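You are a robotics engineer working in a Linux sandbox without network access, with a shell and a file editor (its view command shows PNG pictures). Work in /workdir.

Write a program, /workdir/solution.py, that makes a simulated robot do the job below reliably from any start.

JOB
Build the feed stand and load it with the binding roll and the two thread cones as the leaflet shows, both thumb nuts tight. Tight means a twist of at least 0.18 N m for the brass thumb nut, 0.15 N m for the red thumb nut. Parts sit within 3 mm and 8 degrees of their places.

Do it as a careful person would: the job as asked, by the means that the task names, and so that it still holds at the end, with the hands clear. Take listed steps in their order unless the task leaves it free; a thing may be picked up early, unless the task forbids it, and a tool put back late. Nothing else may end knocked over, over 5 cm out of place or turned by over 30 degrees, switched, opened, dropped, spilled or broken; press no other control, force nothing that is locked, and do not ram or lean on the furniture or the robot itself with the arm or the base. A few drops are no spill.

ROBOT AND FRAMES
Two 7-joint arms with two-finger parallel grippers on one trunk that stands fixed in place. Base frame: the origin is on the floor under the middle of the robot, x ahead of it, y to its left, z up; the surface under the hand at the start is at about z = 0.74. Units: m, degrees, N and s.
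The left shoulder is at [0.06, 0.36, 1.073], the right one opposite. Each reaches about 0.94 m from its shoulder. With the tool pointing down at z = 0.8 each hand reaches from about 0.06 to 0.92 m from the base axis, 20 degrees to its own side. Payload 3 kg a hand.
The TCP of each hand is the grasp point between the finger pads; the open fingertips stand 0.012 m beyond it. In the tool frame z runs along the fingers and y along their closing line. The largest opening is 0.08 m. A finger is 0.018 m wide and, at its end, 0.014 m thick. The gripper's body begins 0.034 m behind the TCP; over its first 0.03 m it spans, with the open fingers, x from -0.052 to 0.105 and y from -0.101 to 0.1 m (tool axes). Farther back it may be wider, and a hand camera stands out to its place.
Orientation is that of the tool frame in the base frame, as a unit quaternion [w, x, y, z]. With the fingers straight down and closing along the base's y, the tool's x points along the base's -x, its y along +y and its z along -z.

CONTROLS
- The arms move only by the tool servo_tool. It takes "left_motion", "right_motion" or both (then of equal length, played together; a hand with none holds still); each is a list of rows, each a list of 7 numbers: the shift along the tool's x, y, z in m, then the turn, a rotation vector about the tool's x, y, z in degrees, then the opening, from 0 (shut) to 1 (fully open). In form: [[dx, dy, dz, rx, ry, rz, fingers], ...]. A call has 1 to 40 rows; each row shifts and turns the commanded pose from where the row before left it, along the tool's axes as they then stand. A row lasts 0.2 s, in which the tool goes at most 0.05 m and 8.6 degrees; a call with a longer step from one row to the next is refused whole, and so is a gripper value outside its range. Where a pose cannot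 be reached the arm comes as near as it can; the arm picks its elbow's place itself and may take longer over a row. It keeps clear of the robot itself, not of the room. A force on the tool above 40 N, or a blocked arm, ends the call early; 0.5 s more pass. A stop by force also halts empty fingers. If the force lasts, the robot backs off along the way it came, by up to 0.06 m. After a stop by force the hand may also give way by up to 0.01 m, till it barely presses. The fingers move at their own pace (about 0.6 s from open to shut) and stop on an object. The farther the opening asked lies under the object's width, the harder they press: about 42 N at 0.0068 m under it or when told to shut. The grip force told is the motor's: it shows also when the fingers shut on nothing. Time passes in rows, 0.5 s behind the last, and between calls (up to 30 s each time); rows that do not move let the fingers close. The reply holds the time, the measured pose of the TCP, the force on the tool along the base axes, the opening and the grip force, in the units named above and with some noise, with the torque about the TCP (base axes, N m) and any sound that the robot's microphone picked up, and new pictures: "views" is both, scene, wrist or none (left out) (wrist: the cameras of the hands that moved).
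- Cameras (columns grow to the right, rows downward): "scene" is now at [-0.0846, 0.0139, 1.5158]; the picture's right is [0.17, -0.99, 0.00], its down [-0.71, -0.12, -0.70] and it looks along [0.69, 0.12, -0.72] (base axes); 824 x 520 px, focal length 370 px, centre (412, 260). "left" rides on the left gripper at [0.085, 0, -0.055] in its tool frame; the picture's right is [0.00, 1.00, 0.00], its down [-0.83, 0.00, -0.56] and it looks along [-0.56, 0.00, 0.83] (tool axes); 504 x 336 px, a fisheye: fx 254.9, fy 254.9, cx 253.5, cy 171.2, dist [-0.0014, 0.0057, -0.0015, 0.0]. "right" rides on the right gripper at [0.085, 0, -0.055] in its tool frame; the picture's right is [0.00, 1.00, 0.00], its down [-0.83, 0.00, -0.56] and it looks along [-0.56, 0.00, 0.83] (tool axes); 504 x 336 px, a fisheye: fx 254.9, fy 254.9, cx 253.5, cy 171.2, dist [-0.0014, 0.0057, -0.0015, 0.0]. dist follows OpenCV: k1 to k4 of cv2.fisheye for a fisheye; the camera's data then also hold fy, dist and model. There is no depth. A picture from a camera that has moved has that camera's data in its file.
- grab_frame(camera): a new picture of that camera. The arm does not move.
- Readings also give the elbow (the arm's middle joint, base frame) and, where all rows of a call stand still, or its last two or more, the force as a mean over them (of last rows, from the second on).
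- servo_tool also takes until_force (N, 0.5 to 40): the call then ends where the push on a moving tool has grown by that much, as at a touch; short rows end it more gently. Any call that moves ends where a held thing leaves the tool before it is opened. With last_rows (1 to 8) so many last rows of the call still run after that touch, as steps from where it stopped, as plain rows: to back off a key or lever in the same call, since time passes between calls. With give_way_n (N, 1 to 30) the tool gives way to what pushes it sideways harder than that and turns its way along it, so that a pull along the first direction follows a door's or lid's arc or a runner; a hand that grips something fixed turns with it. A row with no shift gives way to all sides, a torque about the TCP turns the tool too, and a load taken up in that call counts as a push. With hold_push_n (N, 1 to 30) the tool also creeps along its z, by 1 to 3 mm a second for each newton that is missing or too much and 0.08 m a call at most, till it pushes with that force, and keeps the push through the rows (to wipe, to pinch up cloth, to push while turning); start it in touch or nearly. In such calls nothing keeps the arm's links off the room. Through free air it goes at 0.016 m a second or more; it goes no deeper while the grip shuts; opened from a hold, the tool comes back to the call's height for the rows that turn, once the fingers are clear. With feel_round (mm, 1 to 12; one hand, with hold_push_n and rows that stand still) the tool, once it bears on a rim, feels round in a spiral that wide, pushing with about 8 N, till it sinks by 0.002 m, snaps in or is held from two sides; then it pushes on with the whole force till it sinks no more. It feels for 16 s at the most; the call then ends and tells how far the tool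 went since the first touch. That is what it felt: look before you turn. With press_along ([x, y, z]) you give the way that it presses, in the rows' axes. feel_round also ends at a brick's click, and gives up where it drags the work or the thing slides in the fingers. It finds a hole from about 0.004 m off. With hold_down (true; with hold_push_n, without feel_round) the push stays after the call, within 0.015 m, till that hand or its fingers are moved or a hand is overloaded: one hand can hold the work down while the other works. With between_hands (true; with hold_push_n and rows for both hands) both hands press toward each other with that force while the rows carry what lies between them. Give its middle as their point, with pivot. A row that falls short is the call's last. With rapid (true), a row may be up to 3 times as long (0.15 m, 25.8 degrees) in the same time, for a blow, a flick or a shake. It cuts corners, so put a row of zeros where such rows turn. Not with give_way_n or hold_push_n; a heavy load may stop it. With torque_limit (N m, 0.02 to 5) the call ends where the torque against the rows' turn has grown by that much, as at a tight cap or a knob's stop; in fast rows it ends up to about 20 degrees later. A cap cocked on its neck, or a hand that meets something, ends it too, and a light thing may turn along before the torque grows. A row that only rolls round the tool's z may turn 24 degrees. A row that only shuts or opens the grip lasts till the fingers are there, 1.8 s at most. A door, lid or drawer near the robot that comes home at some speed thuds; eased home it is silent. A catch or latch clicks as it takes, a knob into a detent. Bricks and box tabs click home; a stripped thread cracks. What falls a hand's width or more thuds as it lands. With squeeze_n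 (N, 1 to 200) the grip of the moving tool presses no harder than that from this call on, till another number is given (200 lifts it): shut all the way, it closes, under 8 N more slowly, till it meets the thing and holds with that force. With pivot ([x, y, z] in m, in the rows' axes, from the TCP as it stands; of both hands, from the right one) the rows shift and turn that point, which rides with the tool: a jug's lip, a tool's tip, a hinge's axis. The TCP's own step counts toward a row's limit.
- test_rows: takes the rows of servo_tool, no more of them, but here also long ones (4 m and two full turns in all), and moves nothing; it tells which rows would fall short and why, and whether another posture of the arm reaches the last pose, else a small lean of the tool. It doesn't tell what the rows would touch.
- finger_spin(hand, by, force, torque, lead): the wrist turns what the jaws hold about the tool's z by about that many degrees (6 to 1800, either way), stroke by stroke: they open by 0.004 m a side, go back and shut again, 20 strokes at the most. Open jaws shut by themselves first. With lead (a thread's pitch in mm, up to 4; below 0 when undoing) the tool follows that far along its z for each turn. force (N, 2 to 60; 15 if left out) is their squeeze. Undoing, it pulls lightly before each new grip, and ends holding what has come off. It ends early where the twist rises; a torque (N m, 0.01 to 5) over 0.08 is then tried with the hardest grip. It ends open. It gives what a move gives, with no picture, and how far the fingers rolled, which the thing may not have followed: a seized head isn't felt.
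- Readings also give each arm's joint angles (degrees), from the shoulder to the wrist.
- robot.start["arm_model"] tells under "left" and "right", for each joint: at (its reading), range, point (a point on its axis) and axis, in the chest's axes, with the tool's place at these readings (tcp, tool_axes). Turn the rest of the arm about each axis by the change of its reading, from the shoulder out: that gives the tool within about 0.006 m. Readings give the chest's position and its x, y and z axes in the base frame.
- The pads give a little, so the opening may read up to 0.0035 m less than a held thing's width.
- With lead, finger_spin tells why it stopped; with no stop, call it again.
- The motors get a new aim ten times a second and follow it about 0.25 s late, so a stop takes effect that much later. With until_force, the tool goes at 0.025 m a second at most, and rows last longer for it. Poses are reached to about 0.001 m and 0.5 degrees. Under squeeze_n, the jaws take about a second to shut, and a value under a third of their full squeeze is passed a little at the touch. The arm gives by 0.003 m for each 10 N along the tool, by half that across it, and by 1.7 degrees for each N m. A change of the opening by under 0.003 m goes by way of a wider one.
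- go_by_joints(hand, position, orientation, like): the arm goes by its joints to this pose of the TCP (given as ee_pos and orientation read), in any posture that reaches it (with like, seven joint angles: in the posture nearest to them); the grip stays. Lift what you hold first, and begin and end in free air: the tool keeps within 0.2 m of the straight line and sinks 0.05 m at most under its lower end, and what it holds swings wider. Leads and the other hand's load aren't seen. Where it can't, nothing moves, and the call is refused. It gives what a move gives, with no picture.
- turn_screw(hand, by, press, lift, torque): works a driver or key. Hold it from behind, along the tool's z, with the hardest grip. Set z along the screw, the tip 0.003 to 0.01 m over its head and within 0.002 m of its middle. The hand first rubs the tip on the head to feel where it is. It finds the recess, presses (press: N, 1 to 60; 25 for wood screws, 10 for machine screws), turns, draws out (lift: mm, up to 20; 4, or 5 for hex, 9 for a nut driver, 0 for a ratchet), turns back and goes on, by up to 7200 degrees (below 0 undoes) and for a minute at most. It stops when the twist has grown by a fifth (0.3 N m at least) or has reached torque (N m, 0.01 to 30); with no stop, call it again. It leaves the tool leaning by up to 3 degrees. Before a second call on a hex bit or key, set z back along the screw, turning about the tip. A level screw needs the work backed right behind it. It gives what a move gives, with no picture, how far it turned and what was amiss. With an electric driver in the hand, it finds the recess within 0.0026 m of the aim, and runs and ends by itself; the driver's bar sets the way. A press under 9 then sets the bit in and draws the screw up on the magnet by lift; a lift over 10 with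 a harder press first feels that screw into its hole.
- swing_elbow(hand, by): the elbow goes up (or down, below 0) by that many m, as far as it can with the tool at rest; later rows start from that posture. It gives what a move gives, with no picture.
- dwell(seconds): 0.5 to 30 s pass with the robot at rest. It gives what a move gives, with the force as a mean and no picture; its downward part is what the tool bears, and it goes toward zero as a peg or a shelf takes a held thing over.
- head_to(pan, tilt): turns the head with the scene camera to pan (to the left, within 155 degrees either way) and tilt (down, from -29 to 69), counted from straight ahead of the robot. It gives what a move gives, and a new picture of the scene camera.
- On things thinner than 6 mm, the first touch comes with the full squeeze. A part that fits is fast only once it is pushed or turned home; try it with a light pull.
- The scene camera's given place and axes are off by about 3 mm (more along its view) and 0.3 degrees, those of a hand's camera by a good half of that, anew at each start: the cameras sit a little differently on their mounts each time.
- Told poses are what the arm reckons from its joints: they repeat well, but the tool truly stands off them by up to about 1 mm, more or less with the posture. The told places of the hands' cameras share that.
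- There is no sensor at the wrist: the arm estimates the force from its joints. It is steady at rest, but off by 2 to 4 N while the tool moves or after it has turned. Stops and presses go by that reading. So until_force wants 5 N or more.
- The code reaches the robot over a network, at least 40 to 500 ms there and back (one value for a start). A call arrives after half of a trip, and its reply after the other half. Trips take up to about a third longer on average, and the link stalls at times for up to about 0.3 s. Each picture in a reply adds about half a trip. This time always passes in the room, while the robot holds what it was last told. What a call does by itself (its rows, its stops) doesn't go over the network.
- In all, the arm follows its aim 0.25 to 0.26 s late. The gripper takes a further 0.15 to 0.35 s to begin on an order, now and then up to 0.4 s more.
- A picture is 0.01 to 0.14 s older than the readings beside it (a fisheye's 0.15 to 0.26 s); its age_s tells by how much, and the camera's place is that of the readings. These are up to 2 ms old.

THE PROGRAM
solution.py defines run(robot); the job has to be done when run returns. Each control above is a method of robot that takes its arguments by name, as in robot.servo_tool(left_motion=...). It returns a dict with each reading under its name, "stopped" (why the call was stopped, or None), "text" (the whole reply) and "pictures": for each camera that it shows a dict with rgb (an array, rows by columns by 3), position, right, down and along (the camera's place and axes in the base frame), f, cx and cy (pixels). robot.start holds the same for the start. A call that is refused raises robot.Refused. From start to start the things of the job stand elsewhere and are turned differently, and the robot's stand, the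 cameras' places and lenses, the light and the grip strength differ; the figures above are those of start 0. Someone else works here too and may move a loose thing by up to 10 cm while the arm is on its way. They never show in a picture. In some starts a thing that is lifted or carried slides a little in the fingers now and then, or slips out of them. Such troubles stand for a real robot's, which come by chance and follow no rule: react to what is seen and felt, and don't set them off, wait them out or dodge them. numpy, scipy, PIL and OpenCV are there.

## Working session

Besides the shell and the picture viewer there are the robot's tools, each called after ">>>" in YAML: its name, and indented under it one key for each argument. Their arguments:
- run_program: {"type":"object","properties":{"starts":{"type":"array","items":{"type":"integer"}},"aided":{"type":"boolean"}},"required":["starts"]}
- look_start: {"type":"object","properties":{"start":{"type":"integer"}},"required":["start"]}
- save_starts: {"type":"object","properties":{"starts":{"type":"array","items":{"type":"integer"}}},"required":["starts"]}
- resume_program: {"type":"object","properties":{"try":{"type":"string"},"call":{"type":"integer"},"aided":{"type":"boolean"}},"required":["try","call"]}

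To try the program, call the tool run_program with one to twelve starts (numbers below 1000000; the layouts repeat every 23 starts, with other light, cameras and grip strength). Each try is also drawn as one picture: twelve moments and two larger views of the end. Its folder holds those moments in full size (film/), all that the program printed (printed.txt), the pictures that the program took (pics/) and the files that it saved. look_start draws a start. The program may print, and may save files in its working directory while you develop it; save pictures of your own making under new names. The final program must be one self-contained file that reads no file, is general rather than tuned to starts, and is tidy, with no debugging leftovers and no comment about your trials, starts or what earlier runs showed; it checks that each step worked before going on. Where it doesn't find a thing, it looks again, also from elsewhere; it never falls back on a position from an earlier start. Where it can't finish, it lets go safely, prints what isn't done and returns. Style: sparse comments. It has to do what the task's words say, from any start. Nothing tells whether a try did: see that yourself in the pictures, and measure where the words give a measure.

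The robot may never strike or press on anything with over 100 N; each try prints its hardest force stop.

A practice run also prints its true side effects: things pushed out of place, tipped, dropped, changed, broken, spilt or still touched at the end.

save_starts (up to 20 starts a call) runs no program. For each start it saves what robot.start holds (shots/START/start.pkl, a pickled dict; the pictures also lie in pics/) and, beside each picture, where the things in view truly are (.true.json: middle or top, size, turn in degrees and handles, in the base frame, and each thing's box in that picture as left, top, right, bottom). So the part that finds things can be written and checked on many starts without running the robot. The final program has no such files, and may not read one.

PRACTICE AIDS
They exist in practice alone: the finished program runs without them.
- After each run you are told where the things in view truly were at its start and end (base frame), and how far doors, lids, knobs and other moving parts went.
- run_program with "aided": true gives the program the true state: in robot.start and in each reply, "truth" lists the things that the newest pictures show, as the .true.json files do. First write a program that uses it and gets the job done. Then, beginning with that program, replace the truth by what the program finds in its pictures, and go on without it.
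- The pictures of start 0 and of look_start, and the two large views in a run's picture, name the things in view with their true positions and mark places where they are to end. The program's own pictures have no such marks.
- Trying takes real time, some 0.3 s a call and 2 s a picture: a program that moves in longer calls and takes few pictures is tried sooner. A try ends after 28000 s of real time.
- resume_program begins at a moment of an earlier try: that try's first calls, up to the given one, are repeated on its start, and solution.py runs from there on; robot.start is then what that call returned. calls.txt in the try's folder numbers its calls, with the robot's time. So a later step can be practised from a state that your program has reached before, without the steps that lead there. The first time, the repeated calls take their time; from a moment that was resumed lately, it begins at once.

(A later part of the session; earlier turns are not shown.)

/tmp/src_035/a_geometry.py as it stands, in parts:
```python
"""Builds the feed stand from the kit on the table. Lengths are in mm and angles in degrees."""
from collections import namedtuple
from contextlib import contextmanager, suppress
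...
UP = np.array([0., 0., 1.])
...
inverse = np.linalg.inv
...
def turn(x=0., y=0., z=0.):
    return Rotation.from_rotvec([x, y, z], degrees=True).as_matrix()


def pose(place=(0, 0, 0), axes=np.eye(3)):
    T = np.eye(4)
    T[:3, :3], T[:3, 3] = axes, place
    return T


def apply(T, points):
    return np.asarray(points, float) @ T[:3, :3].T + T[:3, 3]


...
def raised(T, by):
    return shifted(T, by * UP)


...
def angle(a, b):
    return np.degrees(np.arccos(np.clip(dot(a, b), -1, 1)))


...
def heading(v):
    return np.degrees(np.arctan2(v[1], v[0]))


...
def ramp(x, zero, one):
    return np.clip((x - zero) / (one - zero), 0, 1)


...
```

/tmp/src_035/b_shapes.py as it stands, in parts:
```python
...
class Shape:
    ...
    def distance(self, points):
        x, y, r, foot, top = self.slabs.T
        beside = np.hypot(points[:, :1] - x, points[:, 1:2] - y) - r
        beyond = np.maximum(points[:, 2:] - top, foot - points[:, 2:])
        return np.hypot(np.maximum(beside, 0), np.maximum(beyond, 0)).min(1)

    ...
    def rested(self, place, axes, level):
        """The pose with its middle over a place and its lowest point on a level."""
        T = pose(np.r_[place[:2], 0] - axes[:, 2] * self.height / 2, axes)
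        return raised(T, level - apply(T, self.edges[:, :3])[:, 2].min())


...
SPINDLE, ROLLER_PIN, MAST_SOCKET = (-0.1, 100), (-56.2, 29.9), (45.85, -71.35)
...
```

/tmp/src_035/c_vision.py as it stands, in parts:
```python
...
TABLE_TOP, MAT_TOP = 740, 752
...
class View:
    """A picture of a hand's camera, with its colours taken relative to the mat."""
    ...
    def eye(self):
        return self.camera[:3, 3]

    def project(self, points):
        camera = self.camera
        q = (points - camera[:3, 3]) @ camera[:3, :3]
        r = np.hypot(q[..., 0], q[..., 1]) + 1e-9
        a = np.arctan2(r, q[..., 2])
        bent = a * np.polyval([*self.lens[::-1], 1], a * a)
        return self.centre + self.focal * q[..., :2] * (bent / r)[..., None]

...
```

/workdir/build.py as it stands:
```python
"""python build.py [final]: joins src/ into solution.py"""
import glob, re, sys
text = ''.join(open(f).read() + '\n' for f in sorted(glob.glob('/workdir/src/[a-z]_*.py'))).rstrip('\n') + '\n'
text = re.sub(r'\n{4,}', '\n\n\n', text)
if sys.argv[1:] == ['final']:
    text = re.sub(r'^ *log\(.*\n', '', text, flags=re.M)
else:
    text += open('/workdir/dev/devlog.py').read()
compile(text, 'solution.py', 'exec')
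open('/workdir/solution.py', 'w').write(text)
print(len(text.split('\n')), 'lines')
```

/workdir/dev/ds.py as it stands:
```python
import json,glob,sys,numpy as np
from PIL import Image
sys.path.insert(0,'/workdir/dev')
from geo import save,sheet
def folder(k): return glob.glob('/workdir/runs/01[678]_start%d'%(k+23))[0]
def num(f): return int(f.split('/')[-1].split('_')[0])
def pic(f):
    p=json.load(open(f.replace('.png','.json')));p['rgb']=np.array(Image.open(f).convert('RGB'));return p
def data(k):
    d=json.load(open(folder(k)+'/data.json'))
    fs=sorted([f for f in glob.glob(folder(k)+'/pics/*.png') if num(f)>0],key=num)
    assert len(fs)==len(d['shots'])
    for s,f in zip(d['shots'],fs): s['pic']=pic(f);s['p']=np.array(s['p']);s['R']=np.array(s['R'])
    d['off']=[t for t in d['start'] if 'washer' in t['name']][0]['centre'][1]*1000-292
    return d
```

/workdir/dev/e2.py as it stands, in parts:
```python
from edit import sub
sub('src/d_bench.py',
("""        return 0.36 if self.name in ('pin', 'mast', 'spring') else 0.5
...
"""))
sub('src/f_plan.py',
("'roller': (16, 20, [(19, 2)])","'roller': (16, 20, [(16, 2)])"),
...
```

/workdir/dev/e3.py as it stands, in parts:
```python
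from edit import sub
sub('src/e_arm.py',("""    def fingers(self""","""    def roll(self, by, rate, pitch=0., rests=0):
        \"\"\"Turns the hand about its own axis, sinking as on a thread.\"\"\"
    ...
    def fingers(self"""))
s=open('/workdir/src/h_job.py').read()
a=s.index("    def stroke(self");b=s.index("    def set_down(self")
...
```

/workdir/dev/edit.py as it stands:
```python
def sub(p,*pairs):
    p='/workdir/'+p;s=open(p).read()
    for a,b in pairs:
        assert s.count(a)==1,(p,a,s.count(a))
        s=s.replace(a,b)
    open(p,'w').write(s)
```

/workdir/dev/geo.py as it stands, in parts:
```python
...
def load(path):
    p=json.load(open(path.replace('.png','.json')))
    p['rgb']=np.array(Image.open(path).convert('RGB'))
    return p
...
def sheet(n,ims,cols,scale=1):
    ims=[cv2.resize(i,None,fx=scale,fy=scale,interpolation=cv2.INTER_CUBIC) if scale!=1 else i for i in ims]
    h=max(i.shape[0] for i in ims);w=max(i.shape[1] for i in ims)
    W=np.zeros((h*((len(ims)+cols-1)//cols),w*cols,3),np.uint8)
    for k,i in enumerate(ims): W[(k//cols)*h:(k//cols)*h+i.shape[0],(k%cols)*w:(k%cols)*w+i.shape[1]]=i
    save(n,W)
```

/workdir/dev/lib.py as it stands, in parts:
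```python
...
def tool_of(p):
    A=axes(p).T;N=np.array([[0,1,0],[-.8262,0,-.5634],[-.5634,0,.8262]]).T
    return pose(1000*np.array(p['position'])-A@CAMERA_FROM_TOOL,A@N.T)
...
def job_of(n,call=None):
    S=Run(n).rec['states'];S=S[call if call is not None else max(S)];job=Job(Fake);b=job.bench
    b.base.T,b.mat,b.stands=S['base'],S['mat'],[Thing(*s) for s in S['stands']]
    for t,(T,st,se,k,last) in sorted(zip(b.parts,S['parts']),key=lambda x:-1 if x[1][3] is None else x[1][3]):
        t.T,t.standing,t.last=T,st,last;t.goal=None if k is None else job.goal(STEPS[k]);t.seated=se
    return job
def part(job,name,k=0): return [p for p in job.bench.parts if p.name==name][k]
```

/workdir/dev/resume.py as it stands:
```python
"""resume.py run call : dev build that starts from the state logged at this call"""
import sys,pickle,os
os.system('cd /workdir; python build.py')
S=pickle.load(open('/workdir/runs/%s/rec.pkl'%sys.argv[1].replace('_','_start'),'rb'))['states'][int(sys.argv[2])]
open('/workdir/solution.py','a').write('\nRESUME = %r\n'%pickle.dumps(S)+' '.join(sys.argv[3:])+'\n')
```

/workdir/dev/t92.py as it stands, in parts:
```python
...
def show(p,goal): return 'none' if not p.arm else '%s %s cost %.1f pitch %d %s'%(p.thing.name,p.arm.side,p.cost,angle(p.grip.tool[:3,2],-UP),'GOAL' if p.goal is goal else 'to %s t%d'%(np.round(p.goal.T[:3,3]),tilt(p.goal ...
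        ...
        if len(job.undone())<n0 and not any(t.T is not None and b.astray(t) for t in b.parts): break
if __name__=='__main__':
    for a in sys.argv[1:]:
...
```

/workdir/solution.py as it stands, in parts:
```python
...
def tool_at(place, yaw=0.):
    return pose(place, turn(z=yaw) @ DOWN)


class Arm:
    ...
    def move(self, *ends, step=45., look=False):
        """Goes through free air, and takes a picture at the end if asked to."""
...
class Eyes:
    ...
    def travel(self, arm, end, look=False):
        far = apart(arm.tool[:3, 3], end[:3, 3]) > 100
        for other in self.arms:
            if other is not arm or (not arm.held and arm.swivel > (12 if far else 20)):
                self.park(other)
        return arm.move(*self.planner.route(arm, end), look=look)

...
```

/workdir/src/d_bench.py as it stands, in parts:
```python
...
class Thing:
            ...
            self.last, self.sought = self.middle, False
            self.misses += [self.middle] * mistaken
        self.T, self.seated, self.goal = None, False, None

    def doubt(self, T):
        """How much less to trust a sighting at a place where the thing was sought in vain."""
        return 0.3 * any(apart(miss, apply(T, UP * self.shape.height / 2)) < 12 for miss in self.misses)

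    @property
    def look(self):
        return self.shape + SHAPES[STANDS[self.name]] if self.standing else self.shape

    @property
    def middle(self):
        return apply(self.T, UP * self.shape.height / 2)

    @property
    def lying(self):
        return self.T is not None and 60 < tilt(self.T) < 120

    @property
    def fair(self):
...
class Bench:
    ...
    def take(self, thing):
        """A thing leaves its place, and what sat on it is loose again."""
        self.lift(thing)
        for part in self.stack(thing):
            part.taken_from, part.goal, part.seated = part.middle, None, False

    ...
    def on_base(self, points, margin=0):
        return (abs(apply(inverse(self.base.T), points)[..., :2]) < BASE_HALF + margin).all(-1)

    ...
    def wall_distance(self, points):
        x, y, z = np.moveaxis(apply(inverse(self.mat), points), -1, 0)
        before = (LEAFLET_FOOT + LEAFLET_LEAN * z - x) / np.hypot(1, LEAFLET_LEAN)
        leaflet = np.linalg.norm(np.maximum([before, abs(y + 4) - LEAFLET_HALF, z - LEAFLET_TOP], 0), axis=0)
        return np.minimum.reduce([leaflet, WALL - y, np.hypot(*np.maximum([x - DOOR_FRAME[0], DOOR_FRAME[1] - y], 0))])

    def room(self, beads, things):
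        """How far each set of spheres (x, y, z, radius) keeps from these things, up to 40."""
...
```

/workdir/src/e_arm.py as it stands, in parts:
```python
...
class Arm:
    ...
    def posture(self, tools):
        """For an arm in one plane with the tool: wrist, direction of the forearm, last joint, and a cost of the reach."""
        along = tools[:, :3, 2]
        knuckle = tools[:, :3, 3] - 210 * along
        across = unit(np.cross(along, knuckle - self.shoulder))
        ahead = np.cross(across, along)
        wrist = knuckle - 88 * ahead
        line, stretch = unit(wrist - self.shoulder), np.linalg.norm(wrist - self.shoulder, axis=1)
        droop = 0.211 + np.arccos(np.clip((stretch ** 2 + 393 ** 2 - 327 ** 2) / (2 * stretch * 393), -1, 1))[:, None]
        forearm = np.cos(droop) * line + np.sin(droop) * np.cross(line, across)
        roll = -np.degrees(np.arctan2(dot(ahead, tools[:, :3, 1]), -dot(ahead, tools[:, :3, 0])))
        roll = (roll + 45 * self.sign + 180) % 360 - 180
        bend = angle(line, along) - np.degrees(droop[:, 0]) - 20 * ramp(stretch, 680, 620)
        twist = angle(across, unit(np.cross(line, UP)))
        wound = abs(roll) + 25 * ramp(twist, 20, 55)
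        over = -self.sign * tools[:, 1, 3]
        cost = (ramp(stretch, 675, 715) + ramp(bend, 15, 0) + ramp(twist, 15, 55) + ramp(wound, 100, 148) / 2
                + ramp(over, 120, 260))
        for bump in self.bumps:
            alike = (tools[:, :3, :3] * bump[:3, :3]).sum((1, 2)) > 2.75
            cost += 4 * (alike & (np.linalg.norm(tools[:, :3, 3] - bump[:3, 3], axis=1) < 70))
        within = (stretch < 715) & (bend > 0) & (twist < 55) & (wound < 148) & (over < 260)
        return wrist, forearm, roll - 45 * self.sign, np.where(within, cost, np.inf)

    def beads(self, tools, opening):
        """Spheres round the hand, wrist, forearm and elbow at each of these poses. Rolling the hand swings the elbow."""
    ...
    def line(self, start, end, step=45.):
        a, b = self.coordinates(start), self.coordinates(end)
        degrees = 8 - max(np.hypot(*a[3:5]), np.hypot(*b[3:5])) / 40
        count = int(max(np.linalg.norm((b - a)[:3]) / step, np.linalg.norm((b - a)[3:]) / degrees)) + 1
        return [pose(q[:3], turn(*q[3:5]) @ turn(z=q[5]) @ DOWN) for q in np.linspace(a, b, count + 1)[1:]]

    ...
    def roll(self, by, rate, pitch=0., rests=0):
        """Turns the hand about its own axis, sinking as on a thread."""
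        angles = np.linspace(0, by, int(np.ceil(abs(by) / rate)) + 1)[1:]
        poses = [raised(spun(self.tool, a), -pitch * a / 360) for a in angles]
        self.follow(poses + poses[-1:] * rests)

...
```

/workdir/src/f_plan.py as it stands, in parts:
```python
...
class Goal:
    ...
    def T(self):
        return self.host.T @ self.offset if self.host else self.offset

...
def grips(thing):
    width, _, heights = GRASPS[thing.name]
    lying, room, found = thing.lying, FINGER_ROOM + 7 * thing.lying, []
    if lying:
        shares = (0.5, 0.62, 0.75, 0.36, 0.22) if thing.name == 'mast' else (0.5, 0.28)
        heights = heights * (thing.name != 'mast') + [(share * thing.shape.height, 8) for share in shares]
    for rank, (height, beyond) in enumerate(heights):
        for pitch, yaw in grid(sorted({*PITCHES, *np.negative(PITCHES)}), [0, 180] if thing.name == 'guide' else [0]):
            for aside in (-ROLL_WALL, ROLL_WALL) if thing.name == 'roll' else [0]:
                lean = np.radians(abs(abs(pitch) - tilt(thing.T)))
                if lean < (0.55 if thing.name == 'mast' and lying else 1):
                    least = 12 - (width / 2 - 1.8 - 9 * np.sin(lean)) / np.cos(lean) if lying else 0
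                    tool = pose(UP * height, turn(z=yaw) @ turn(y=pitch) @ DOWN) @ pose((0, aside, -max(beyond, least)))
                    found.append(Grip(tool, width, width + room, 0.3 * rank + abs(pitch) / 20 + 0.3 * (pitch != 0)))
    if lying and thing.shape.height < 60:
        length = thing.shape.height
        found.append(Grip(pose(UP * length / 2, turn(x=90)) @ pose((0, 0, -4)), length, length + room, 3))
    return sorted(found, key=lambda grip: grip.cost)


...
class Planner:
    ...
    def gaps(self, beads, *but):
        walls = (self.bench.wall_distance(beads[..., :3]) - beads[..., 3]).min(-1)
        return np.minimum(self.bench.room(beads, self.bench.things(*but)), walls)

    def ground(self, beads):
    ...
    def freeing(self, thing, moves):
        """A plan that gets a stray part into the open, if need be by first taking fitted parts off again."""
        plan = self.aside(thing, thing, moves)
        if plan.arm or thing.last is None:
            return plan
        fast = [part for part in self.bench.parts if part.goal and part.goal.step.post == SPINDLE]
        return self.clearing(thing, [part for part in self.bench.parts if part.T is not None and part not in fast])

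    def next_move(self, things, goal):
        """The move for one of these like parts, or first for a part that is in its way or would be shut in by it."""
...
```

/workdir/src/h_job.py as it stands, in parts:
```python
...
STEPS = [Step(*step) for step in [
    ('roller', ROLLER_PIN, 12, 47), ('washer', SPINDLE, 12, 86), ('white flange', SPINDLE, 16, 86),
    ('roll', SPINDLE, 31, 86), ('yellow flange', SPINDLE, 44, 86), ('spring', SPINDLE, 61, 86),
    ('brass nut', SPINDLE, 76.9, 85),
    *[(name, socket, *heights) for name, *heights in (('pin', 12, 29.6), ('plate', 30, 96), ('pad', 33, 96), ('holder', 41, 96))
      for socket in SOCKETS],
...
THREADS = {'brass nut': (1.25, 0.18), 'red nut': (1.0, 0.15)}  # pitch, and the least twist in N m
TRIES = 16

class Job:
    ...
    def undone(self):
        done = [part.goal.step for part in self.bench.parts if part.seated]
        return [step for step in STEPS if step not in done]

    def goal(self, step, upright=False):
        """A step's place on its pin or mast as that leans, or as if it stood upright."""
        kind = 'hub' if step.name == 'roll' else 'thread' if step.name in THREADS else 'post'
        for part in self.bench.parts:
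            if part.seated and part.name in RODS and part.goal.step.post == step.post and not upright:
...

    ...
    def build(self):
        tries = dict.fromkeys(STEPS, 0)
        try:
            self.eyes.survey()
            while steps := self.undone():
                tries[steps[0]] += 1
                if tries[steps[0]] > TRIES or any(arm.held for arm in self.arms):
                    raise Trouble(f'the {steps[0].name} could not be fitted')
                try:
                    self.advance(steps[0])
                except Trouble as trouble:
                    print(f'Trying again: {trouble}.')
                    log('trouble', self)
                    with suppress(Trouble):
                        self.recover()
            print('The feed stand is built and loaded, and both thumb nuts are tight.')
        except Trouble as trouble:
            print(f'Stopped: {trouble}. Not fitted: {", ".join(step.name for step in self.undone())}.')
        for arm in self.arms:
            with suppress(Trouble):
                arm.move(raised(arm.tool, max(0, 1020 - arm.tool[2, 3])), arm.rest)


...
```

View /workdir/runs/035_start87/film.png

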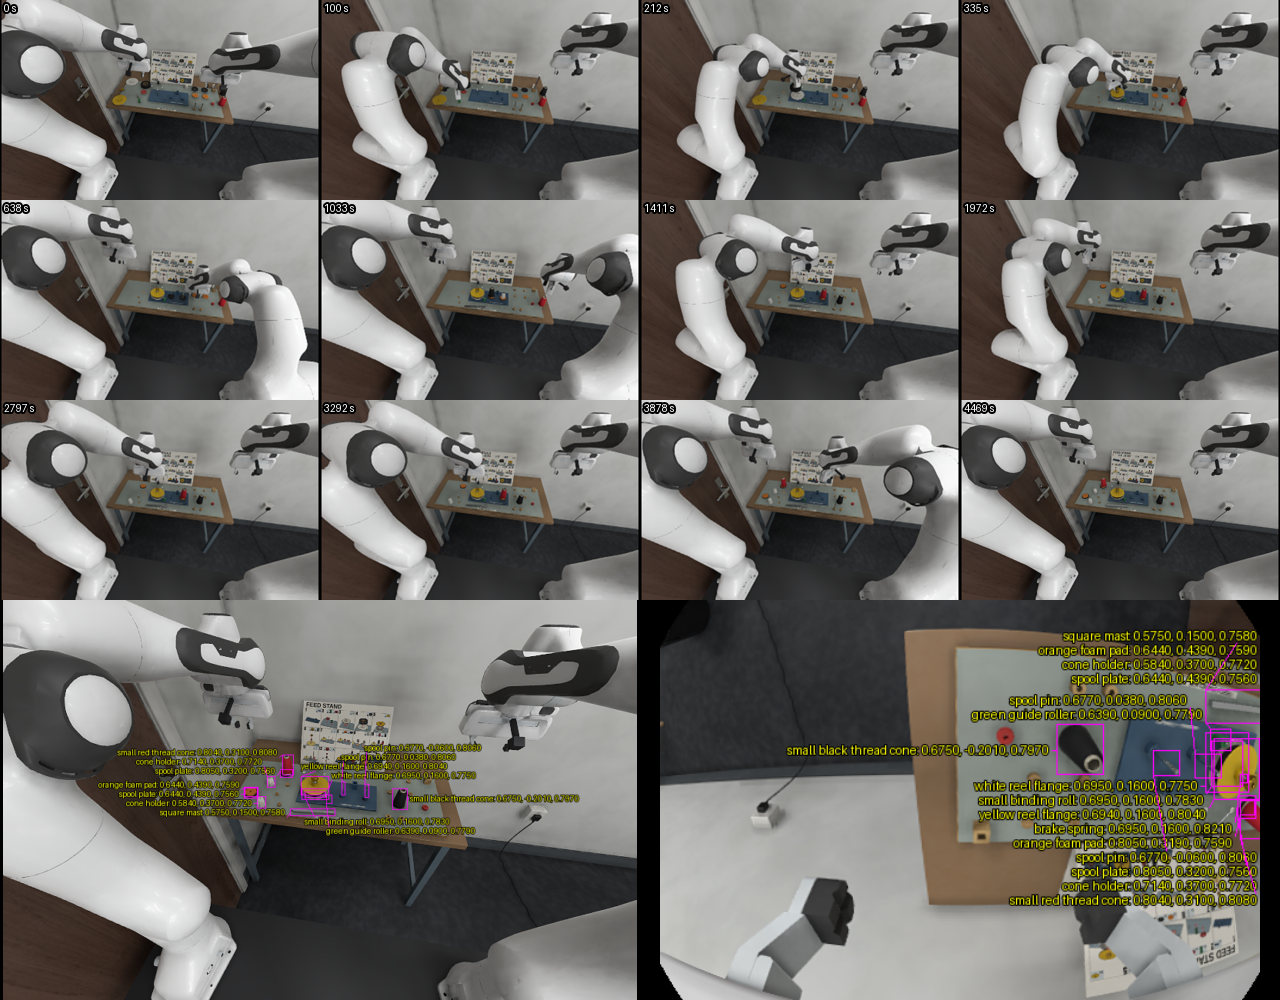

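```bash
cd /workdir/dev; cat > t106.py <<'EOF'
from lib import *
d='/workdir/runs/035_start'+sys.argv[1];lo,hi=int(sys.argv[2]),int(sys.argv[3])
fs=sorted([f for f in glob.glob(d+'/pics/*.png') if 'scene' not in f],key=num)
for k,f in enumerate(fs):
    if lo<=num(f)<=hi:
        j=json.load(open(f[:-3]+'json'));T=tool_of(j)
        print(os.path.basename(f),np.round(T[:3,3]).astype(int).tolist(),'lean %d yaw %d'%(angle(T[:3,2],-UP),heading(-T[:3,0])),j.get('time_s',''))
print(j.keys())
EOF
python t106.py 87 85 150 | head -80; ls ../runs/035_start87/pics | sed -n 1,8p
```

```text
091_left.png [697, 162, 924] lean 9 yaw -160 
092_left.png [815, 333, 847] lean 0 yaw -59 
093_left.png [814, 331, 806] lean 0 yaw 10 
099_left.png [719, 191, 914] lean 0 yaw -60 
107_left.png [719, 190, 930] lean 0 yaw -60 
113_left.png [679, 212, 884] lean 0 yaw -71 
114_left.png [596, 477, 884] lean 0 yaw -20 
116_left.png [596, 476, 801] lean 0 yaw 49 
121_left.png [695, 161, 910] lean 0 yaw 0 
129_left.png [694, 161, 923] lean 0 yaw 0 
130_left.png [653, 323, 846] lean 0 yaw -69 
132_left.png [652, 322, 803] lean 0 yaw 0 
137_left.png [696, 160, 902] lean 0 yaw 0 
145_left.png [696, 160, 916] lean 0 yaw 0 
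146_left.png [724, 498, 837] lean 0 yaw 110 
147_left.png [724, 499, 795] lean 1 yaw 40 
dict_keys(['position', 'right', 'down', 'along', 'f', 'cx', 'cy', 'fy', 'dist', 'model', 'age_s'])
000_left.json
000_left.png
000_right.json
000_right.png
000_scene.json
000_scene.png
006_left.json
006_left.png
```

```bash
cd /workdir/dev; python t106.py 87 330 560 | head -100 | paste - - | cut -c1-130; sed -n '330p;400p;450p;500p' ../runs/035_start87/calls.txt
```

```text
330_right.png [746, -255, 840] lean 0 yaw 70 	331_right.png [746, -255, 797] lean 0 yaw 0 
337_right.png [677, -58, 907] lean 0 yaw 110 	344_right.png [676, -59, 922] lean 0 yaw 110 
345_right.png [854, -86, 854] lean 18 yaw 91 	346_right.png [853, -86, 813] lean 18 yaw 20 
351_right.png [676, 37, 931] lean 17 yaw 140 	359_right.png [677, 39, 944] lean 18 yaw 140 
362_right.png [826, -419, 891] lean 0 yaw 100 	363_right.png [826, -419, 847] lean 0 yaw 30 
368_right.png [675, -198, 883] lean 0 yaw 0 	374_right.png [675, -199, 897] lean 0 yaw 0 
375_right.png [846, -338, 980] lean 0 yaw 70 	376_right.png [845, -337, 940] lean 0 yaw 0 
381_right.png [575, 61, 996] lean 0 yaw 0 	386_right.png [573, 61, 973] lean 0 yaw 0 
387_right.png [927, -351, 834] lean 27 yaw -39 	389_right.png [920, -354, 833] lean 23 yaw 100 
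390_right.png [919, -353, 791] lean 23 yaw 168 	396_right.png [614, -267, 825] lean 23 yaw 85 
401_right.png [614, -267, 839] lean 23 yaw 84 	402_right.png [619, -264, 845] lean 42 yaw -16 
405_right.png [645, -206, 993] lean 0 yaw -55 	407_right.png [646, -207, 993] lean 0 yaw 44 
408_right.png [645, -207, 993] lean 0 yaw 144 	409_right.png [619, -288, 841] lean 25 yaw -19 
411_right.png [619, -288, 800] lean 25 yaw -91 	416_right.png [566, -84, 821] lean 26 yaw 119 
421_right.png [565, -83, 835] lean 25 yaw 120 	422_right.png [572, -87, 839] lean 51 yaw 43 
423_right.png [572, -87, 797] lean 51 yaw 120 	428_right.png [677, -60, 929] lean 44 yaw 130 
436_right.png [678, -60, 940] lean 43 yaw 129 	439_right.png [679, -261, 902] lean 0 yaw 69 
440_right.png [679, -259, 860] lean 0 yaw 0 	445_right.png [679, 38, 976] lean 0 yaw 10 
452_right.png [678, 38, 991] lean 0 yaw 10 	453_right.png [682, -378, 904] lean 0 yaw 69 
455_right.png [681, -377, 861] lean 0 yaw 0 	460_right.png [673, -57, 976] lean 0 yaw 0 
467_right.png [675, -58, 989] lean 0 yaw 0 	468_right.png [576, 61, 980] lean 0 yaw 71 
470_left.png [549, 76, 994] lean 0 yaw 39 	472_left.png [549, 75, 994] lean 0 yaw -60 
473_left.png [550, 76, 994] lean 0 yaw -159 	476_right.png [559, 209, 836] lean 22 yaw 24 
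477_right.png [557, 210, 796] lean 22 yaw 91 	482_right.png [557, 213, 996] lean 22 yaw 92 
491_left.png [548, 142, 994] lean 0 yaw 45 	493_left.png [549, 142, 994] lean 0 yaw -53 
494_left.png [550, 142, 994] lean 0 yaw -154 	498_right.png [677, 38, 940] lean 0 yaw 69 
499_right.png [677, 41, 901] lean 0 yaw 0 	504_right.png [675, -199, 883] lean 0 yaw 0 
509_right.png [675, -200, 896] lean 0 yaw 0 	511_left.png [680, 39, 895] lean 0 yaw -39 
512_left.png [678, 39, 855] lean 2 yaw -110 	517_left.png [586, 371, 834] lean 0 yaw -90 
523_left.png [584, 371, 850] lean 0 yaw -89 	524_left.png [678, 37, 903] lean 0 yaw -69 
525_left.png [677, 39, 863] lean 0 yaw -139 	530_left.png [594, -155, 888] lean 0 yaw 10 
537_left.png [592, -154, 902] lean 0 yaw 10 	539_left.png [677, 38, 865] lean 0 yaw -150 
540_left.png [674, 39, 824] lean 0 yaw -79 	545_left.png [805, 321, 816] lean 0 yaw 0 
551_left.png [804, 321, 831] lean 0 yaw 0 	554_left.png [774, 322, 994] lean 0 yaw 66 
555_left.png [774, 322, 994] lean 0 yaw -32 	556_left.png [775, 323, 994] lean 0 yaw -113 
558_left.png [579, 190, 1020] lean 0 yaw 0 	559_left.png [580, 441, 1020] lean 0 yaw 0 
560_left.png [770, 392, 1021] lean 0 yaw -89 	dict_keys(['position', 'right', 'down', 'along', 'f', 'cx', 'cy', 'fy', 'dist', 'mod
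330 770.8 s servo_tool
400 1027.4 s servo_tool
450 1165.5 s servo_tool
500 1293.5 s servo_tool
```

```bash
cd /workdir/dev; cat > t107.py <<'EOF'
from lib import *
d='/workdir/runs/035_start'+sys.argv[1];ims=[]
for n in sys.argv[2:]:
    f=glob.glob(d+'/pics/%s_*.png'%n)[0];p=pic(f);v=View(p,tool_of(p),80,np.eye(4));im=(255*(p['rgb']/255.)**0.7).astype(np.uint8).copy()
    for q in v.project(np.array([[575,60,z] for z in range(752,935,20)],float)):
        if abs(q).max()<2000: cv2.circle(im,tuple(int(a) for a in q),2,(255,0,255),-1)
    im=np.ascontiguousarray(im[::-1,::-1]);cv2.putText(im,n,(5,25),0,0.8,(255,255,0),2);ims.append(im)
sheet('show',ims,3)
EOF
python t107.py 87 386 405 407 408 416 421 422 423 428 436 445 468
```

```text
(no output)
```

View /workdir/pics/show.png

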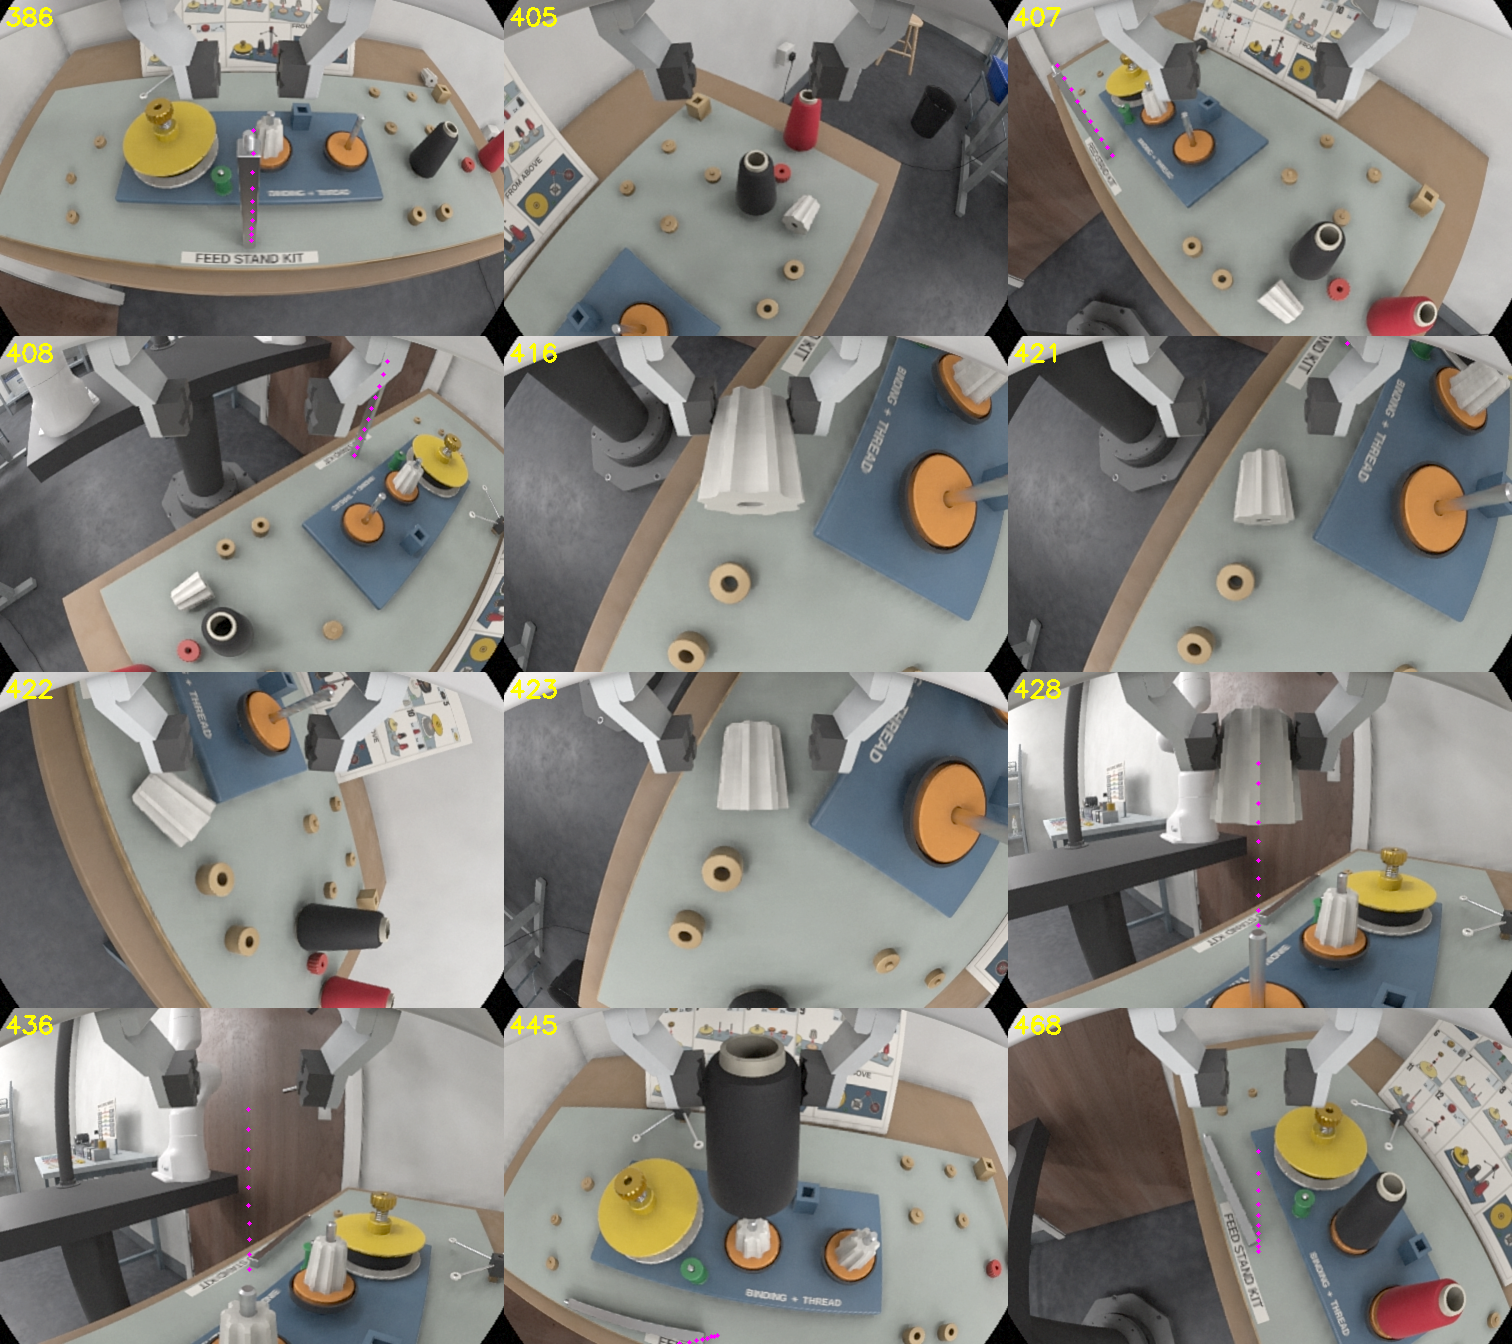

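```bash
cd /workdir/dev; cat > t108.py <<'EOF'
from lib import *
d='/workdir/runs/035_start87';job=Job(Fake);b=job.bench;arm=job.arms[1];m=part(job,'mast');m.standing=False;m.T=pose((575,60,752));T={}
for n in (402,405,407,408,409,411,416,421,422,423,428):
    T[n]=tool_of(pic(glob.glob(d+'/pics/%d_*.png'%n)[0]));be=arm.beads(T[n][None],47)[0]
    g=m.shape.distance(apply(inverse(m.T),be[:,:3]))-be[:,3];w,f,roll,c=arm.posture(T[n][None])
    print(n,np.round(T[n][:3,3]),'z',np.round(T[n][:3,2],2),'gap hand %.0f links %.0f'%(g[:-9].min(),g[-9:].min()),'wrist',np.round(w[0]),'fore',np.round(f[0],2),'roll %d cost %.1f'%(roll[0],c[0]))
for a,c in ((408,409),(409,411),(411,416),(421,422),(422,423),(423,428)):
    P=np.array(arm.line(T[a],T[c],10));be=arm.beads(P,47);g=(m.shape.distance(apply(inverse(m.T),be[...,:3].reshape(-1,3)))-be[...,3].ravel()).reshape(len(P),-1)
    print(a,c,'straight: hand %.0f links %.0f'%(g[:,:-9].min(),g[:,-9:].min()))
EOF
python t108.py | head -30; sed -n '408,430p' ../runs/035_start87/calls.txt | paste - - - -; grep -c . ../runs/035_start87/calls.txt
```

```text
402 [ 619. -264.  845.] z [ 0.02  0.68 -0.73] gap hand 281 links 340 wrist [ 528. -396. 1007.] fore [ 0.52  0.52 -0.67] roll -12 cost 1.0
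405 [ 645. -206.  993.] z [ 0.  0. -1.] gap hand 202 links 285 wrist [ 559. -229. 1203.] fore [ 0.79  0.21 -0.58] roll -69 cost 0.2
407 [ 646. -207.  993.] z [ 0.01 -0.   -1.  ] gap hand 207 links 284 wrist [ 559. -229. 1203.] fore [ 0.79  0.21 -0.58] roll 30 cost 0.0
408 [ 645. -207.  993.] z [-0. -0. -1.] gap hand 228 links 284 wrist [ 560. -229. 1203.] fore [ 0.79  0.2  -0.58] roll 129 cost 0.0
409 [ 619. -288.  841.] z [ 0.02  0.43 -0.9 ] gap hand 278 links 317 wrist [ 528. -374. 1031.] fore [ 0.51  0.34 -0.79] roll -17 cost 0.6
411 [ 619. -288.  800.] z [ 0.01  0.44 -0.9 ] gap hand 269 links 303 wrist [ 530. -372.  992.] fore [ 0.45  0.35 -0.82] roll -85 cost 1.2
416 [566. -84. 821.] z [ 0.22 -0.38 -0.9 ] gap hand 41 links 107 wrist [ 451.  -59. 1016.] fore [ 0.62  0.04 -0.78] roll 79 cost 0.3
421 [565. -83. 835.] z [ 0.22 -0.37 -0.9 ] gap hand 44 links 112 wrist [ 450.  -59. 1029.] fore [ 0.63  0.05 -0.77] roll 81 cost 0.3
422 [572. -87. 839.] z [ 0.39 -0.67 -0.63] gap hand 16 links 85 wrist [425.  -1. 990.] fore [ 0.8  -0.04 -0.6 ] roll 3 cost 0.9
423 [572. -87. 797.] z [ 0.4  -0.67 -0.63] gap hand 17 links 75 wrist [426.  -4. 951.] fore [ 0.77 -0.07 -0.64] roll 71 cost 0.9
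428 [677. -60. 929.] z [-0.45  0.53 -0.72] gap hand 141 links 239 wrist [ 695. -211. 1099.] fore [ 0.73  0.56 -0.39] roll 108 cost 0.7
408 409 straight: hand 238 links 283
409 411 straight: hand 268 links 303
411 416 straight: hand 41 links 107
421 422 straight: hand 16 links 85
422 423 straight: hand 16 links 75
423 428 straight: hand 9 links 73
408 1046.2 s servo_tool	409 1047.9 s servo_tool	410 1050.6 s servo_tool	411 1053.2 s servo_tool
412 1054.6 s servo_tool	413 1056.7 s servo_tool	414 1058.1 s servo_tool	415 1059.9 s servo_tool
416 1063.4 s servo_tool	417 1066.8 s servo_tool	418 1069.6 s servo_tool	419 1072.1 s servo_tool
420 1075.0 s servo_tool	421 1079.7 s servo_tool	422 1088.2 s servo_tool	423 1092.8 s servo_tool
424 1096.2 s servo_tool	425 1097.5 s servo_tool	426 1099.1 s servo_tool	427 1100.7 s servo_tool
428 1102.3 s servo_tool	429 1104.0 s servo_tool	430 1104.9 s servo_tool	
1011
```

```bash
cd /workdir; python - <<'EOF'
import sys; sys.path.insert(0,'/workdir/dev')
from edit import sub
sub('src/f_plan.py',("""        walls = (self.bench.wall_distance(beads[..., :3]) - beads[..., 3]).min(-1)
        return np.minimum(self.bench.room(beads, self.bench.things(*but)), walls)
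""","""        \"\"\"How far each set of spheres keeps from walls and things. What topples easily gets a wider berth.\"\"\"
        bench, things = self.bench, self.bench.things(*but)
        walls = (bench.wall_distance(beads[..., :3]) - beads[..., 3]).min(-1)
        berth = bench.room(beads * [1, 1, 1, 1.6], [thing for thing in things if thing.shaky])
        return np.minimum.reduce([bench.room(beads, things), berth, walls])
"""),
("""        fast = [part for part in self.bench.parts if part.goal and part.goal.step.post == SPINDLE]
""","""        posts = [SPINDLE] + [part.goal.step.post for part in self.bench.parts if part.goal and part.name == 'pad']
        fast = [part for part in self.bench.parts if part.goal and part.goal.step.post in posts
                and part.name not in ('holder', 'black cone', 'red cone')]
"""))
sub('src/d_bench.py',("""    @property
    def fair(self):""","""    @property
    def shaky(self):
        return self.name == 'mast' and not (self.standing or self.goal or self.lying)

    @property
    def fair(self):"""))
sub('src/h_job.py',("""        tries = dict.fromkeys(STEPS, 0)
""","""        tries, troubles = Counter(), Counter()
"""),
("""                if tries[steps[0]] > TRIES or any(arm.held for arm in self.arms):
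""","""                if tries[steps[0]] > TRIES or max(troubles.values(), default=0) > REPEATS or any(arm.held for arm in self.arms):
"""),
("""                    print(f'Trying again: {trouble}.')
""","""                    print(f'Trying again: {trouble}.')
                    troubles[steps[0], str(trouble)] += 1
"""),
("TRIES = 16","TRIES, REPEATS = 16, 3  # moves for one step, and times that the same trouble is put up with"))
sub('src/a_geometry.py',("import namedtuple","import Counter, namedtuple"))
EOF
cd dev; cat > t109.py <<'EOF'
from t92 import *
def scene(x,y,a):
    job=job_of('034_0',251);b=job.bench;m=part(job,'mast');m.last=np.array([0,0,0.])
    m.T=m.shape.rested(np.array([x,y,0.]),turn(z=a)@turn(y=90),MAT_TOP)
    ax=apply(m.T,np.linspace(0,180,10)[:,None]*UP)
    if b.on_base(ax,7).all() : m.T=raised(m.T,12)
    elif b.on_base(ax,7).any(): return None
    if b.room(np.c_[apply(m.T,np.linspace(0,180,20)[:,None]*UP),np.full(20,6)],b.things(m))<0: return None
    return job
def solve(job,tag):
    b=job.bench;out=[];t0=time.time()
    for k in range(8):
        step=job.undone()[0];goal=job.goal(step)
        if step.name=='guide': break
        things=[p for p in b.parts if p.name==step.name and not p.seated and p.T is not None]
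        p=job.planner.next_move(things,goal);out.append(show(p,goal).replace('cost ','c').replace('pitch ','p').replace('mast ',''))
        if not p.arm or not p.goal: break
        b.take(p.thing);p.thing.T=p.goal.seat;p.thing.goal=p.goal if p.goal.host else None;p.thing.seated=bool(p.goal.host)
    print(tag,'%ds'%(time.time()-t0),' | '.join(out),flush=True)
if __name__=='__main__':
    rng=np.random.default_rng(int(sys.argv[1]));n=0
    cases=[(575,150,90),(575,-30,-90),(593,26,90)] if sys.argv[1]=='0' else []
    while n<int(sys.argv[2]):
        c=cases.pop(0) if cases else (int(rng.uniform(560,860)),int(rng.uniform(-360,150)),int(rng.uniform(-180,180)))
        job=scene(*c)
        if job: solve(job,c);n+=1
EOF
export OMP_NUM_THREADS=1; (timeout 200 python t109.py 0 11 > /tmp/o1 2>&1) & (timeout 200 python t109.py 1 11 > /tmp/o2 2>&1); wait; cat /tmp/o1 /tmp/o2 | cut -c1-300 | head -40
```

```text
(575, 150, 90) 4s none
(575, -30, -90) 7s red cone right c0.0 p0 to [ 675. -200.  752.] t0 | left c6.0 p61 FETCH
(593, 26, 90) 5s none
(751, -222, -165) 6s right c28.4 p77 to [ 645. -340.  758.] t89 | right c13.1 p61 to [ 595. -290.  752.] t0 | right c0.4 p0 GOAL
(854, -10, 54) 1s right c10.4 p100 FETCH
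(738, -187, -39) 2s right c13.9 p61 to [ 595. -290.  752.] t0 | right c0.4 p0 GOAL
(827, -244, 44) 7s right c28.3 p77 to [ 645. -340.  758.] t89 | right c13.1 p61 to [ 595. -290.  752.] t0 | right c0.4 p0 GOAL
(585, 64, 103) 5s none
(660, -283, -17) 2s right c12.7 p61 to [ 595. -290.  752.] t0 | right c0.4 p0 GOAL
(681, -258, -147) 7s right c28.6 p89 to [ 645. -350.  758.] t89 | right c13.1 p61 to [ 595. -290.  752.] t0 | right c0.4 p0 GOAL
(806, -115, -96) 1s right c12.8 p61 to [ 595. -290.  752.] t0 | right c0.4 p0 GOAL
(844, -200, -27) 6s right c29.2 p89 to [ 645. -340.  758.] t89 | right c13.1 p61 to [ 595. -290.  752.] t0 | right c0.4 p0 GOAL
(696, -291, -34) 1s right c12.6 p61 to [ 595. -290.  752.] t0 | right c0.4 p0 GOAL
(621, -226, 90) 2s left c16.3 p70 to [585. 370. 752.] t0 | left c0.6 p0 GOAL
(643, -278, 169) 8s right c28.5 p100 to [ 645. -360.  758.] t89 | right c13.1 p61 to [ 595. -290.  752.] t0 | right c0.4 p0 GOAL
(796, -262, 108) 7s right c26.6 p70 to [ 645. -350.  758.] t89 | right c13.1 p61 to [ 595. -290.  752.] t0 | right c0.4 p0 GOAL
(617, -318, 127) 10s right c28.6 p89 to [ 567. -265.  758.] t89 | right c12.7 p61 to [ 595. -290.  752.] t0 | right c0.4 p0 GOAL
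(642, -356, 52) 1s right c13.0 p61 to [ 595. -290.  752.] t0 | right c0.4 p0 GOAL
(849, -283, -6) 6s right c29.8 p77 to [ 645. -380.  758.] t89 | right c13.1 p61 to [ 595. -290.  752.] t0 | right c0.4 p0 GOAL
(828, -144, 32) 5s right c29.0 p89 to [ 645. -340.  758.] t89 | right c13.1 p61 to [ 595. -290.  752.] t0 | right c0.4 p0 GOAL
(809, -328, 117) 1s right c13.5 p61 to [ 595. -290.  752.] t0 | right c0.4 p0 GOAL
(561, -226, -28) 2s right c13.5 p61 to [ 595. -290.  752.] t0 | right c0.4 p0 GOAL
```

```bash
cd /workdir/dev; cat > t110.py <<'EOF'
from lib import *
d='/workdir/runs/035_start87';job=Job(Fake);arm=job.arms[1]
for n in (476,477,482):
    T=tool_of(pic(glob.glob(d+'/pics/%d_*.png'%n)[0]));w,f,roll,c=arm.posture(T[None])
    print(n,np.round(T[:3,3]),'z',np.round(T[:3,2],2),'wrist',np.round(w[0]),'knuckle',np.round(T[:3,3]-210*T[:3,2]),'roll %d cost %.1f'%(roll[0],c[0]))
# how far over the middle have hands been in the logged runs
M=[]
for dd in glob.glob('/workdir/runs/0[23][0-9]_*/rec.pkl'):
    for m in pickle.load(open(dd,'rb'))['moves']:
        s=1 if m[1]=='left' else -1;T=m[3];k=T[:3,3]-210*T[:3,2]
        M.append((-s*k[1],k[2],k[0],-s*T[1,3],np.linalg.norm(m[2][:3,3]-T[:3,3]),s))
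M=np.array(M);M=M[M[:,0]>130];print(len(M));print(np.round(M[np.argsort(-M[:,0])][:14]))
EOF
python t110.py | head -30; sed -n '476,490p' ../runs/035_start87/calls.txt | paste - - - -
```

```text
476 [559. 209. 836.] z [ 0.2  -0.33 -0.92] wrist [ 465.  209. 1043.] knuckle [ 518.  278. 1030.] roll -29 cost 1.4
477 [557. 210. 796.] z [ 0.2  -0.33 -0.92] wrist [ 463.  210. 1004.] knuckle [514. 280. 990.] roll 38 cost 1.5
482 [557. 213. 996.] z [ 0.19 -0.32 -0.93] wrist [ 459.  215. 1201.] knuckle [ 517.  280. 1190.] roll 43 cost 1.7
568
[[ 2.740e+02  1.086e+03  5.390e+02  2.300e+02  1.900e+01 -1.000e+00]
 [ 2.740e+02  1.044e+03  5.340e+02  2.270e+02  2.000e+00 -1.000e+00]
 [ 2.730e+02  1.001e+03  5.390e+02  2.290e+02  1.000e+00 -1.000e+00]
 [ 2.730e+02  1.001e+03  5.390e+02  2.290e+02  0.000e+00 -1.000e+00]
 [ 2.730e+02  9.530e+02  3.300e+02  2.590e+02  1.000e+00 -1.000e+00]
 [ 2.730e+02  9.370e+02  3.480e+02  2.560e+02  1.000e+00 -1.000e+00]
 [ 2.720e+02  9.260e+02  3.620e+02  2.560e+02  2.000e+00 -1.000e+00]
 [ 2.720e+02  9.510e+02  3.290e+02  2.580e+02  1.000e+00 -1.000e+00]
 [ 2.720e+02  9.470e+02  3.220e+02  2.590e+02  1.000e+00 -1.000e+00]
 [ 2.710e+02  9.060e+02  3.810e+02  2.530e+02  1.000e+00 -1.000e+00]
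 [ 2.710e+02  9.390e+02  3.480e+02  2.560e+02  1.000e+00 -1.000e+00]
 [ 2.710e+02  9.210e+02  3.670e+02  2.540e+02  0.000e+00 -1.000e+00]
 [ 2.710e+02  9.200e+02  3.670e+02  2.550e+02  1.000e+00 -1.000e+00]
 [ 2.700e+02  9.220e+02  3.590e+02  2.550e+02  2.000e+00 -1.000e+00]]
476 1237.8 s servo_tool	477 1240.5 s servo_tool	478 1241.5 s servo_tool	479 1242.9 s servo_tool
480 1244.5 s servo_tool	481 1246.0 s servo_tool	482 1247.6 s servo_tool	483 1252.1 s servo_tool
484 1257.2 s servo_tool	485 1260.8 s servo_tool	486 1262.0 s servo_tool	487 1263.9 s servo_tool
488 1265.7 s servo_tool	489 1267.3 s servo_tool	490 1272.1 s servo_tool	
```

```bash
cd /workdir; python - <<'EOF'
import sys; sys.path.insert(0,'/workdir/dev')
from edit import sub
sub('src/e_arm.py',("""        over = -self.sign * tools[:, 1, 3]
""","""        over = np.maximum(-self.sign * knuckle[:, 1], -self.sign * tools[:, 1, 3] - 50)
"""),("ramp(over, 120, 260)","ramp(over, 120, 215)"),("(over < 260)","(over < 215)"))
sub('src/f_plan.py',("""        heights = heights * (thing.name != 'mast') + [(share * thing.shape.height, 8) for share in shares]
""","""        heights = heights * (thing.name != 'mast') + [(share * thing.shape.height, 8) for share in shares]
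        heights += [(share * thing.shape.height, 11.5) for share in shares if thing.name == 'mast']
"""))
EOF
cd dev; export OMP_NUM_THREADS=1; cat > t111.py <<'EOF'
from t109 import *
for c in [(575,150,90),(575,150,-90),(575,-30,-90),(593,26,90),(585,64,103),(580,120,70),(600,150,90),(560,-20,80),(800,0,90),(790,-60,-80),(621,-226,90),(600,-150,30),(740,-100,90),(635,-20,90)]:
    job=scene(*c)
    if job: solve(job,c)
EOF
(timeout 300 python t111.py > /tmp/o1 2>&1; python t19.py 0 10 12 15 >> /tmp/o1 2>&1) & (python t19.py 17 18 20 21 22 3 4 8 13 19 > /tmp/o2 2>&1); wait; cat /tmp/o1 /tmp/o2 | cut -c1-300 | head -40
```

```text
(575, 150, 90) 10s right c9.7 p89 FETCH
(575, 150, -90) 10s right c9.2 p89 FETCH
(575, -30, -90) 14s red cone right c0.0 p0 to [ 675. -200.  752.] t0 | left c6.7 p61 FETCH
(593, 26, 90) 9s none
(585, 64, 103) 5s right c9.0 p89 FETCH
(580, 120, 70) 14s right c8.5 p89 FETCH
(600, 150, 90) 9s none
(560, -20, 80) 7s right c4.7 p61 FETCH
(800, 0, 90) 4s right c13.2 p110 FETCH
(621, -226, 90) 3s left c16.2 p70 to [585. 370. 752.] t0 | left c0.6 p0 GOAL
(635, -20, 90) 14s red cone right c0.0 p0 to [ 675. -200.  752.] t0 | left c9.5 p89 FETCH
0 19s brass nut:l>mat[816, 370] c4.9 p17 h0 | holder:r c5.3 p45 h0 | mast:r>mat[576, 60] c0.9 p0 h0 | red nut:r>mat[676, -170] c4.6 p9 h0
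10 9s mast:r>mat[576, 10] c0.8 p0 h0 | red cone:r c2.9 p32 h0
12 13s mast:r>mat[576, 60] c0.9 p0 h0 | holder:r c3.5 p32 h0
15 24s mast:r>mat[576, 60] c0.9 p0 h0 | holder:r>mat[635, -328] c16.6 p70 h0 | holder:r c7.4 p52 h14
17 11s brass nut:l>mat[806, 370] c5.2 p25 h0 | mast:r>mat[576, 60] c0.8 p0 h0
18 19s mast:r>mat[576, 60] c0.9 p0 h0 | holder:r>mat[596, -361] c16.5 p77 h0 | holder:r c4.3 p45 h0
20 12s mast:r>mat[576, 10] c0.9 p0 h0 | holder:r c4.0 p32 h0
21 12s mast:r>mat[576, 60] c0.8 p0 h0 | holder:r c2.9 p25 h0
22 17s white flange:l c2.5 p9 h17 | brass nut:l>mat[816, 370] c4.0 p9 h0 | mast:r>mat[576, 60] c0.9 p0 h0 | holder:r c3.7 p32 h0 | red nut:r>mat[676, -170] c4.8 p17 h0
3 16s brass nut:l>mat[596, 420] c6.9 p52 h0 | holder:r c3.6 p25 h0 | red nut:r>mat[676, -120] c3.5 p0 h0
4 12s holder:r c7.1 p39 h0
8 13s white flange:l c4.1 p25 h14 | brass nut:l>mat[816, 370] c5.0 p17 h0 | holder:r c2.8 p17 h0
13 12s holder:r c5.1 p52 h0 | red nut:r>mat[676, -170] c6.8 p25 h0
19 17s brass nut:l>mat[676, 440] c6.4 p39 h0 | red nut:r>mat[676, -120] c5.3 p17 h0
```

```bash
cd /workdir; wc -l runs/034_start0/calls.txt; sed -n '1p;349,351p;600p' runs/034_start0/calls.txt; grep -n "PLAN mast" runs/034_start0/log.txt; cat > /tmp/topple.txt <<'EOF'
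_restore0 = _restore
def _restore(job, S):
    _restore0(job, S); arm = job.arms[1]; m = [p for p in job.bench.parts if p.name == 'mast'][0]
    d = np.array([*TOPPLE, 0.]); top = m.T[:3, 3] + 165 * UP; yaw = heading(d) % 180 - 90 + 90
    yaw = (yaw + 90) % 180 - 90
    arm.opening = 0; job.eyes.travel(arm, tool_at(top - 30 * d + 60 * UP, yaw)); arm.move(tool_at(top - 30 * d, yaw))
    arm.move(tool_at(top + 25 * d, yaw), step=6); arm.move(raised(arm.tool, 80)); say('TOPPLED')
EOF
python dev/resume.py 034_0 251 "TOPPLE=(0,1)"; cat /tmp/topple.txt >> solution.py
```

```text
734 runs/034_start0/calls.txt
1 2.0 s servo_tool
349 787.6 s servo_tool
350 789.0 s servo_tool
351 790.1 s servo_tool
600 1337.5 s servo_tool
157: 251  1338 PLAN mast mast right cost 0.4 pitch 0 from [574.0, 61.0, 752.0] 
2063 lines
```

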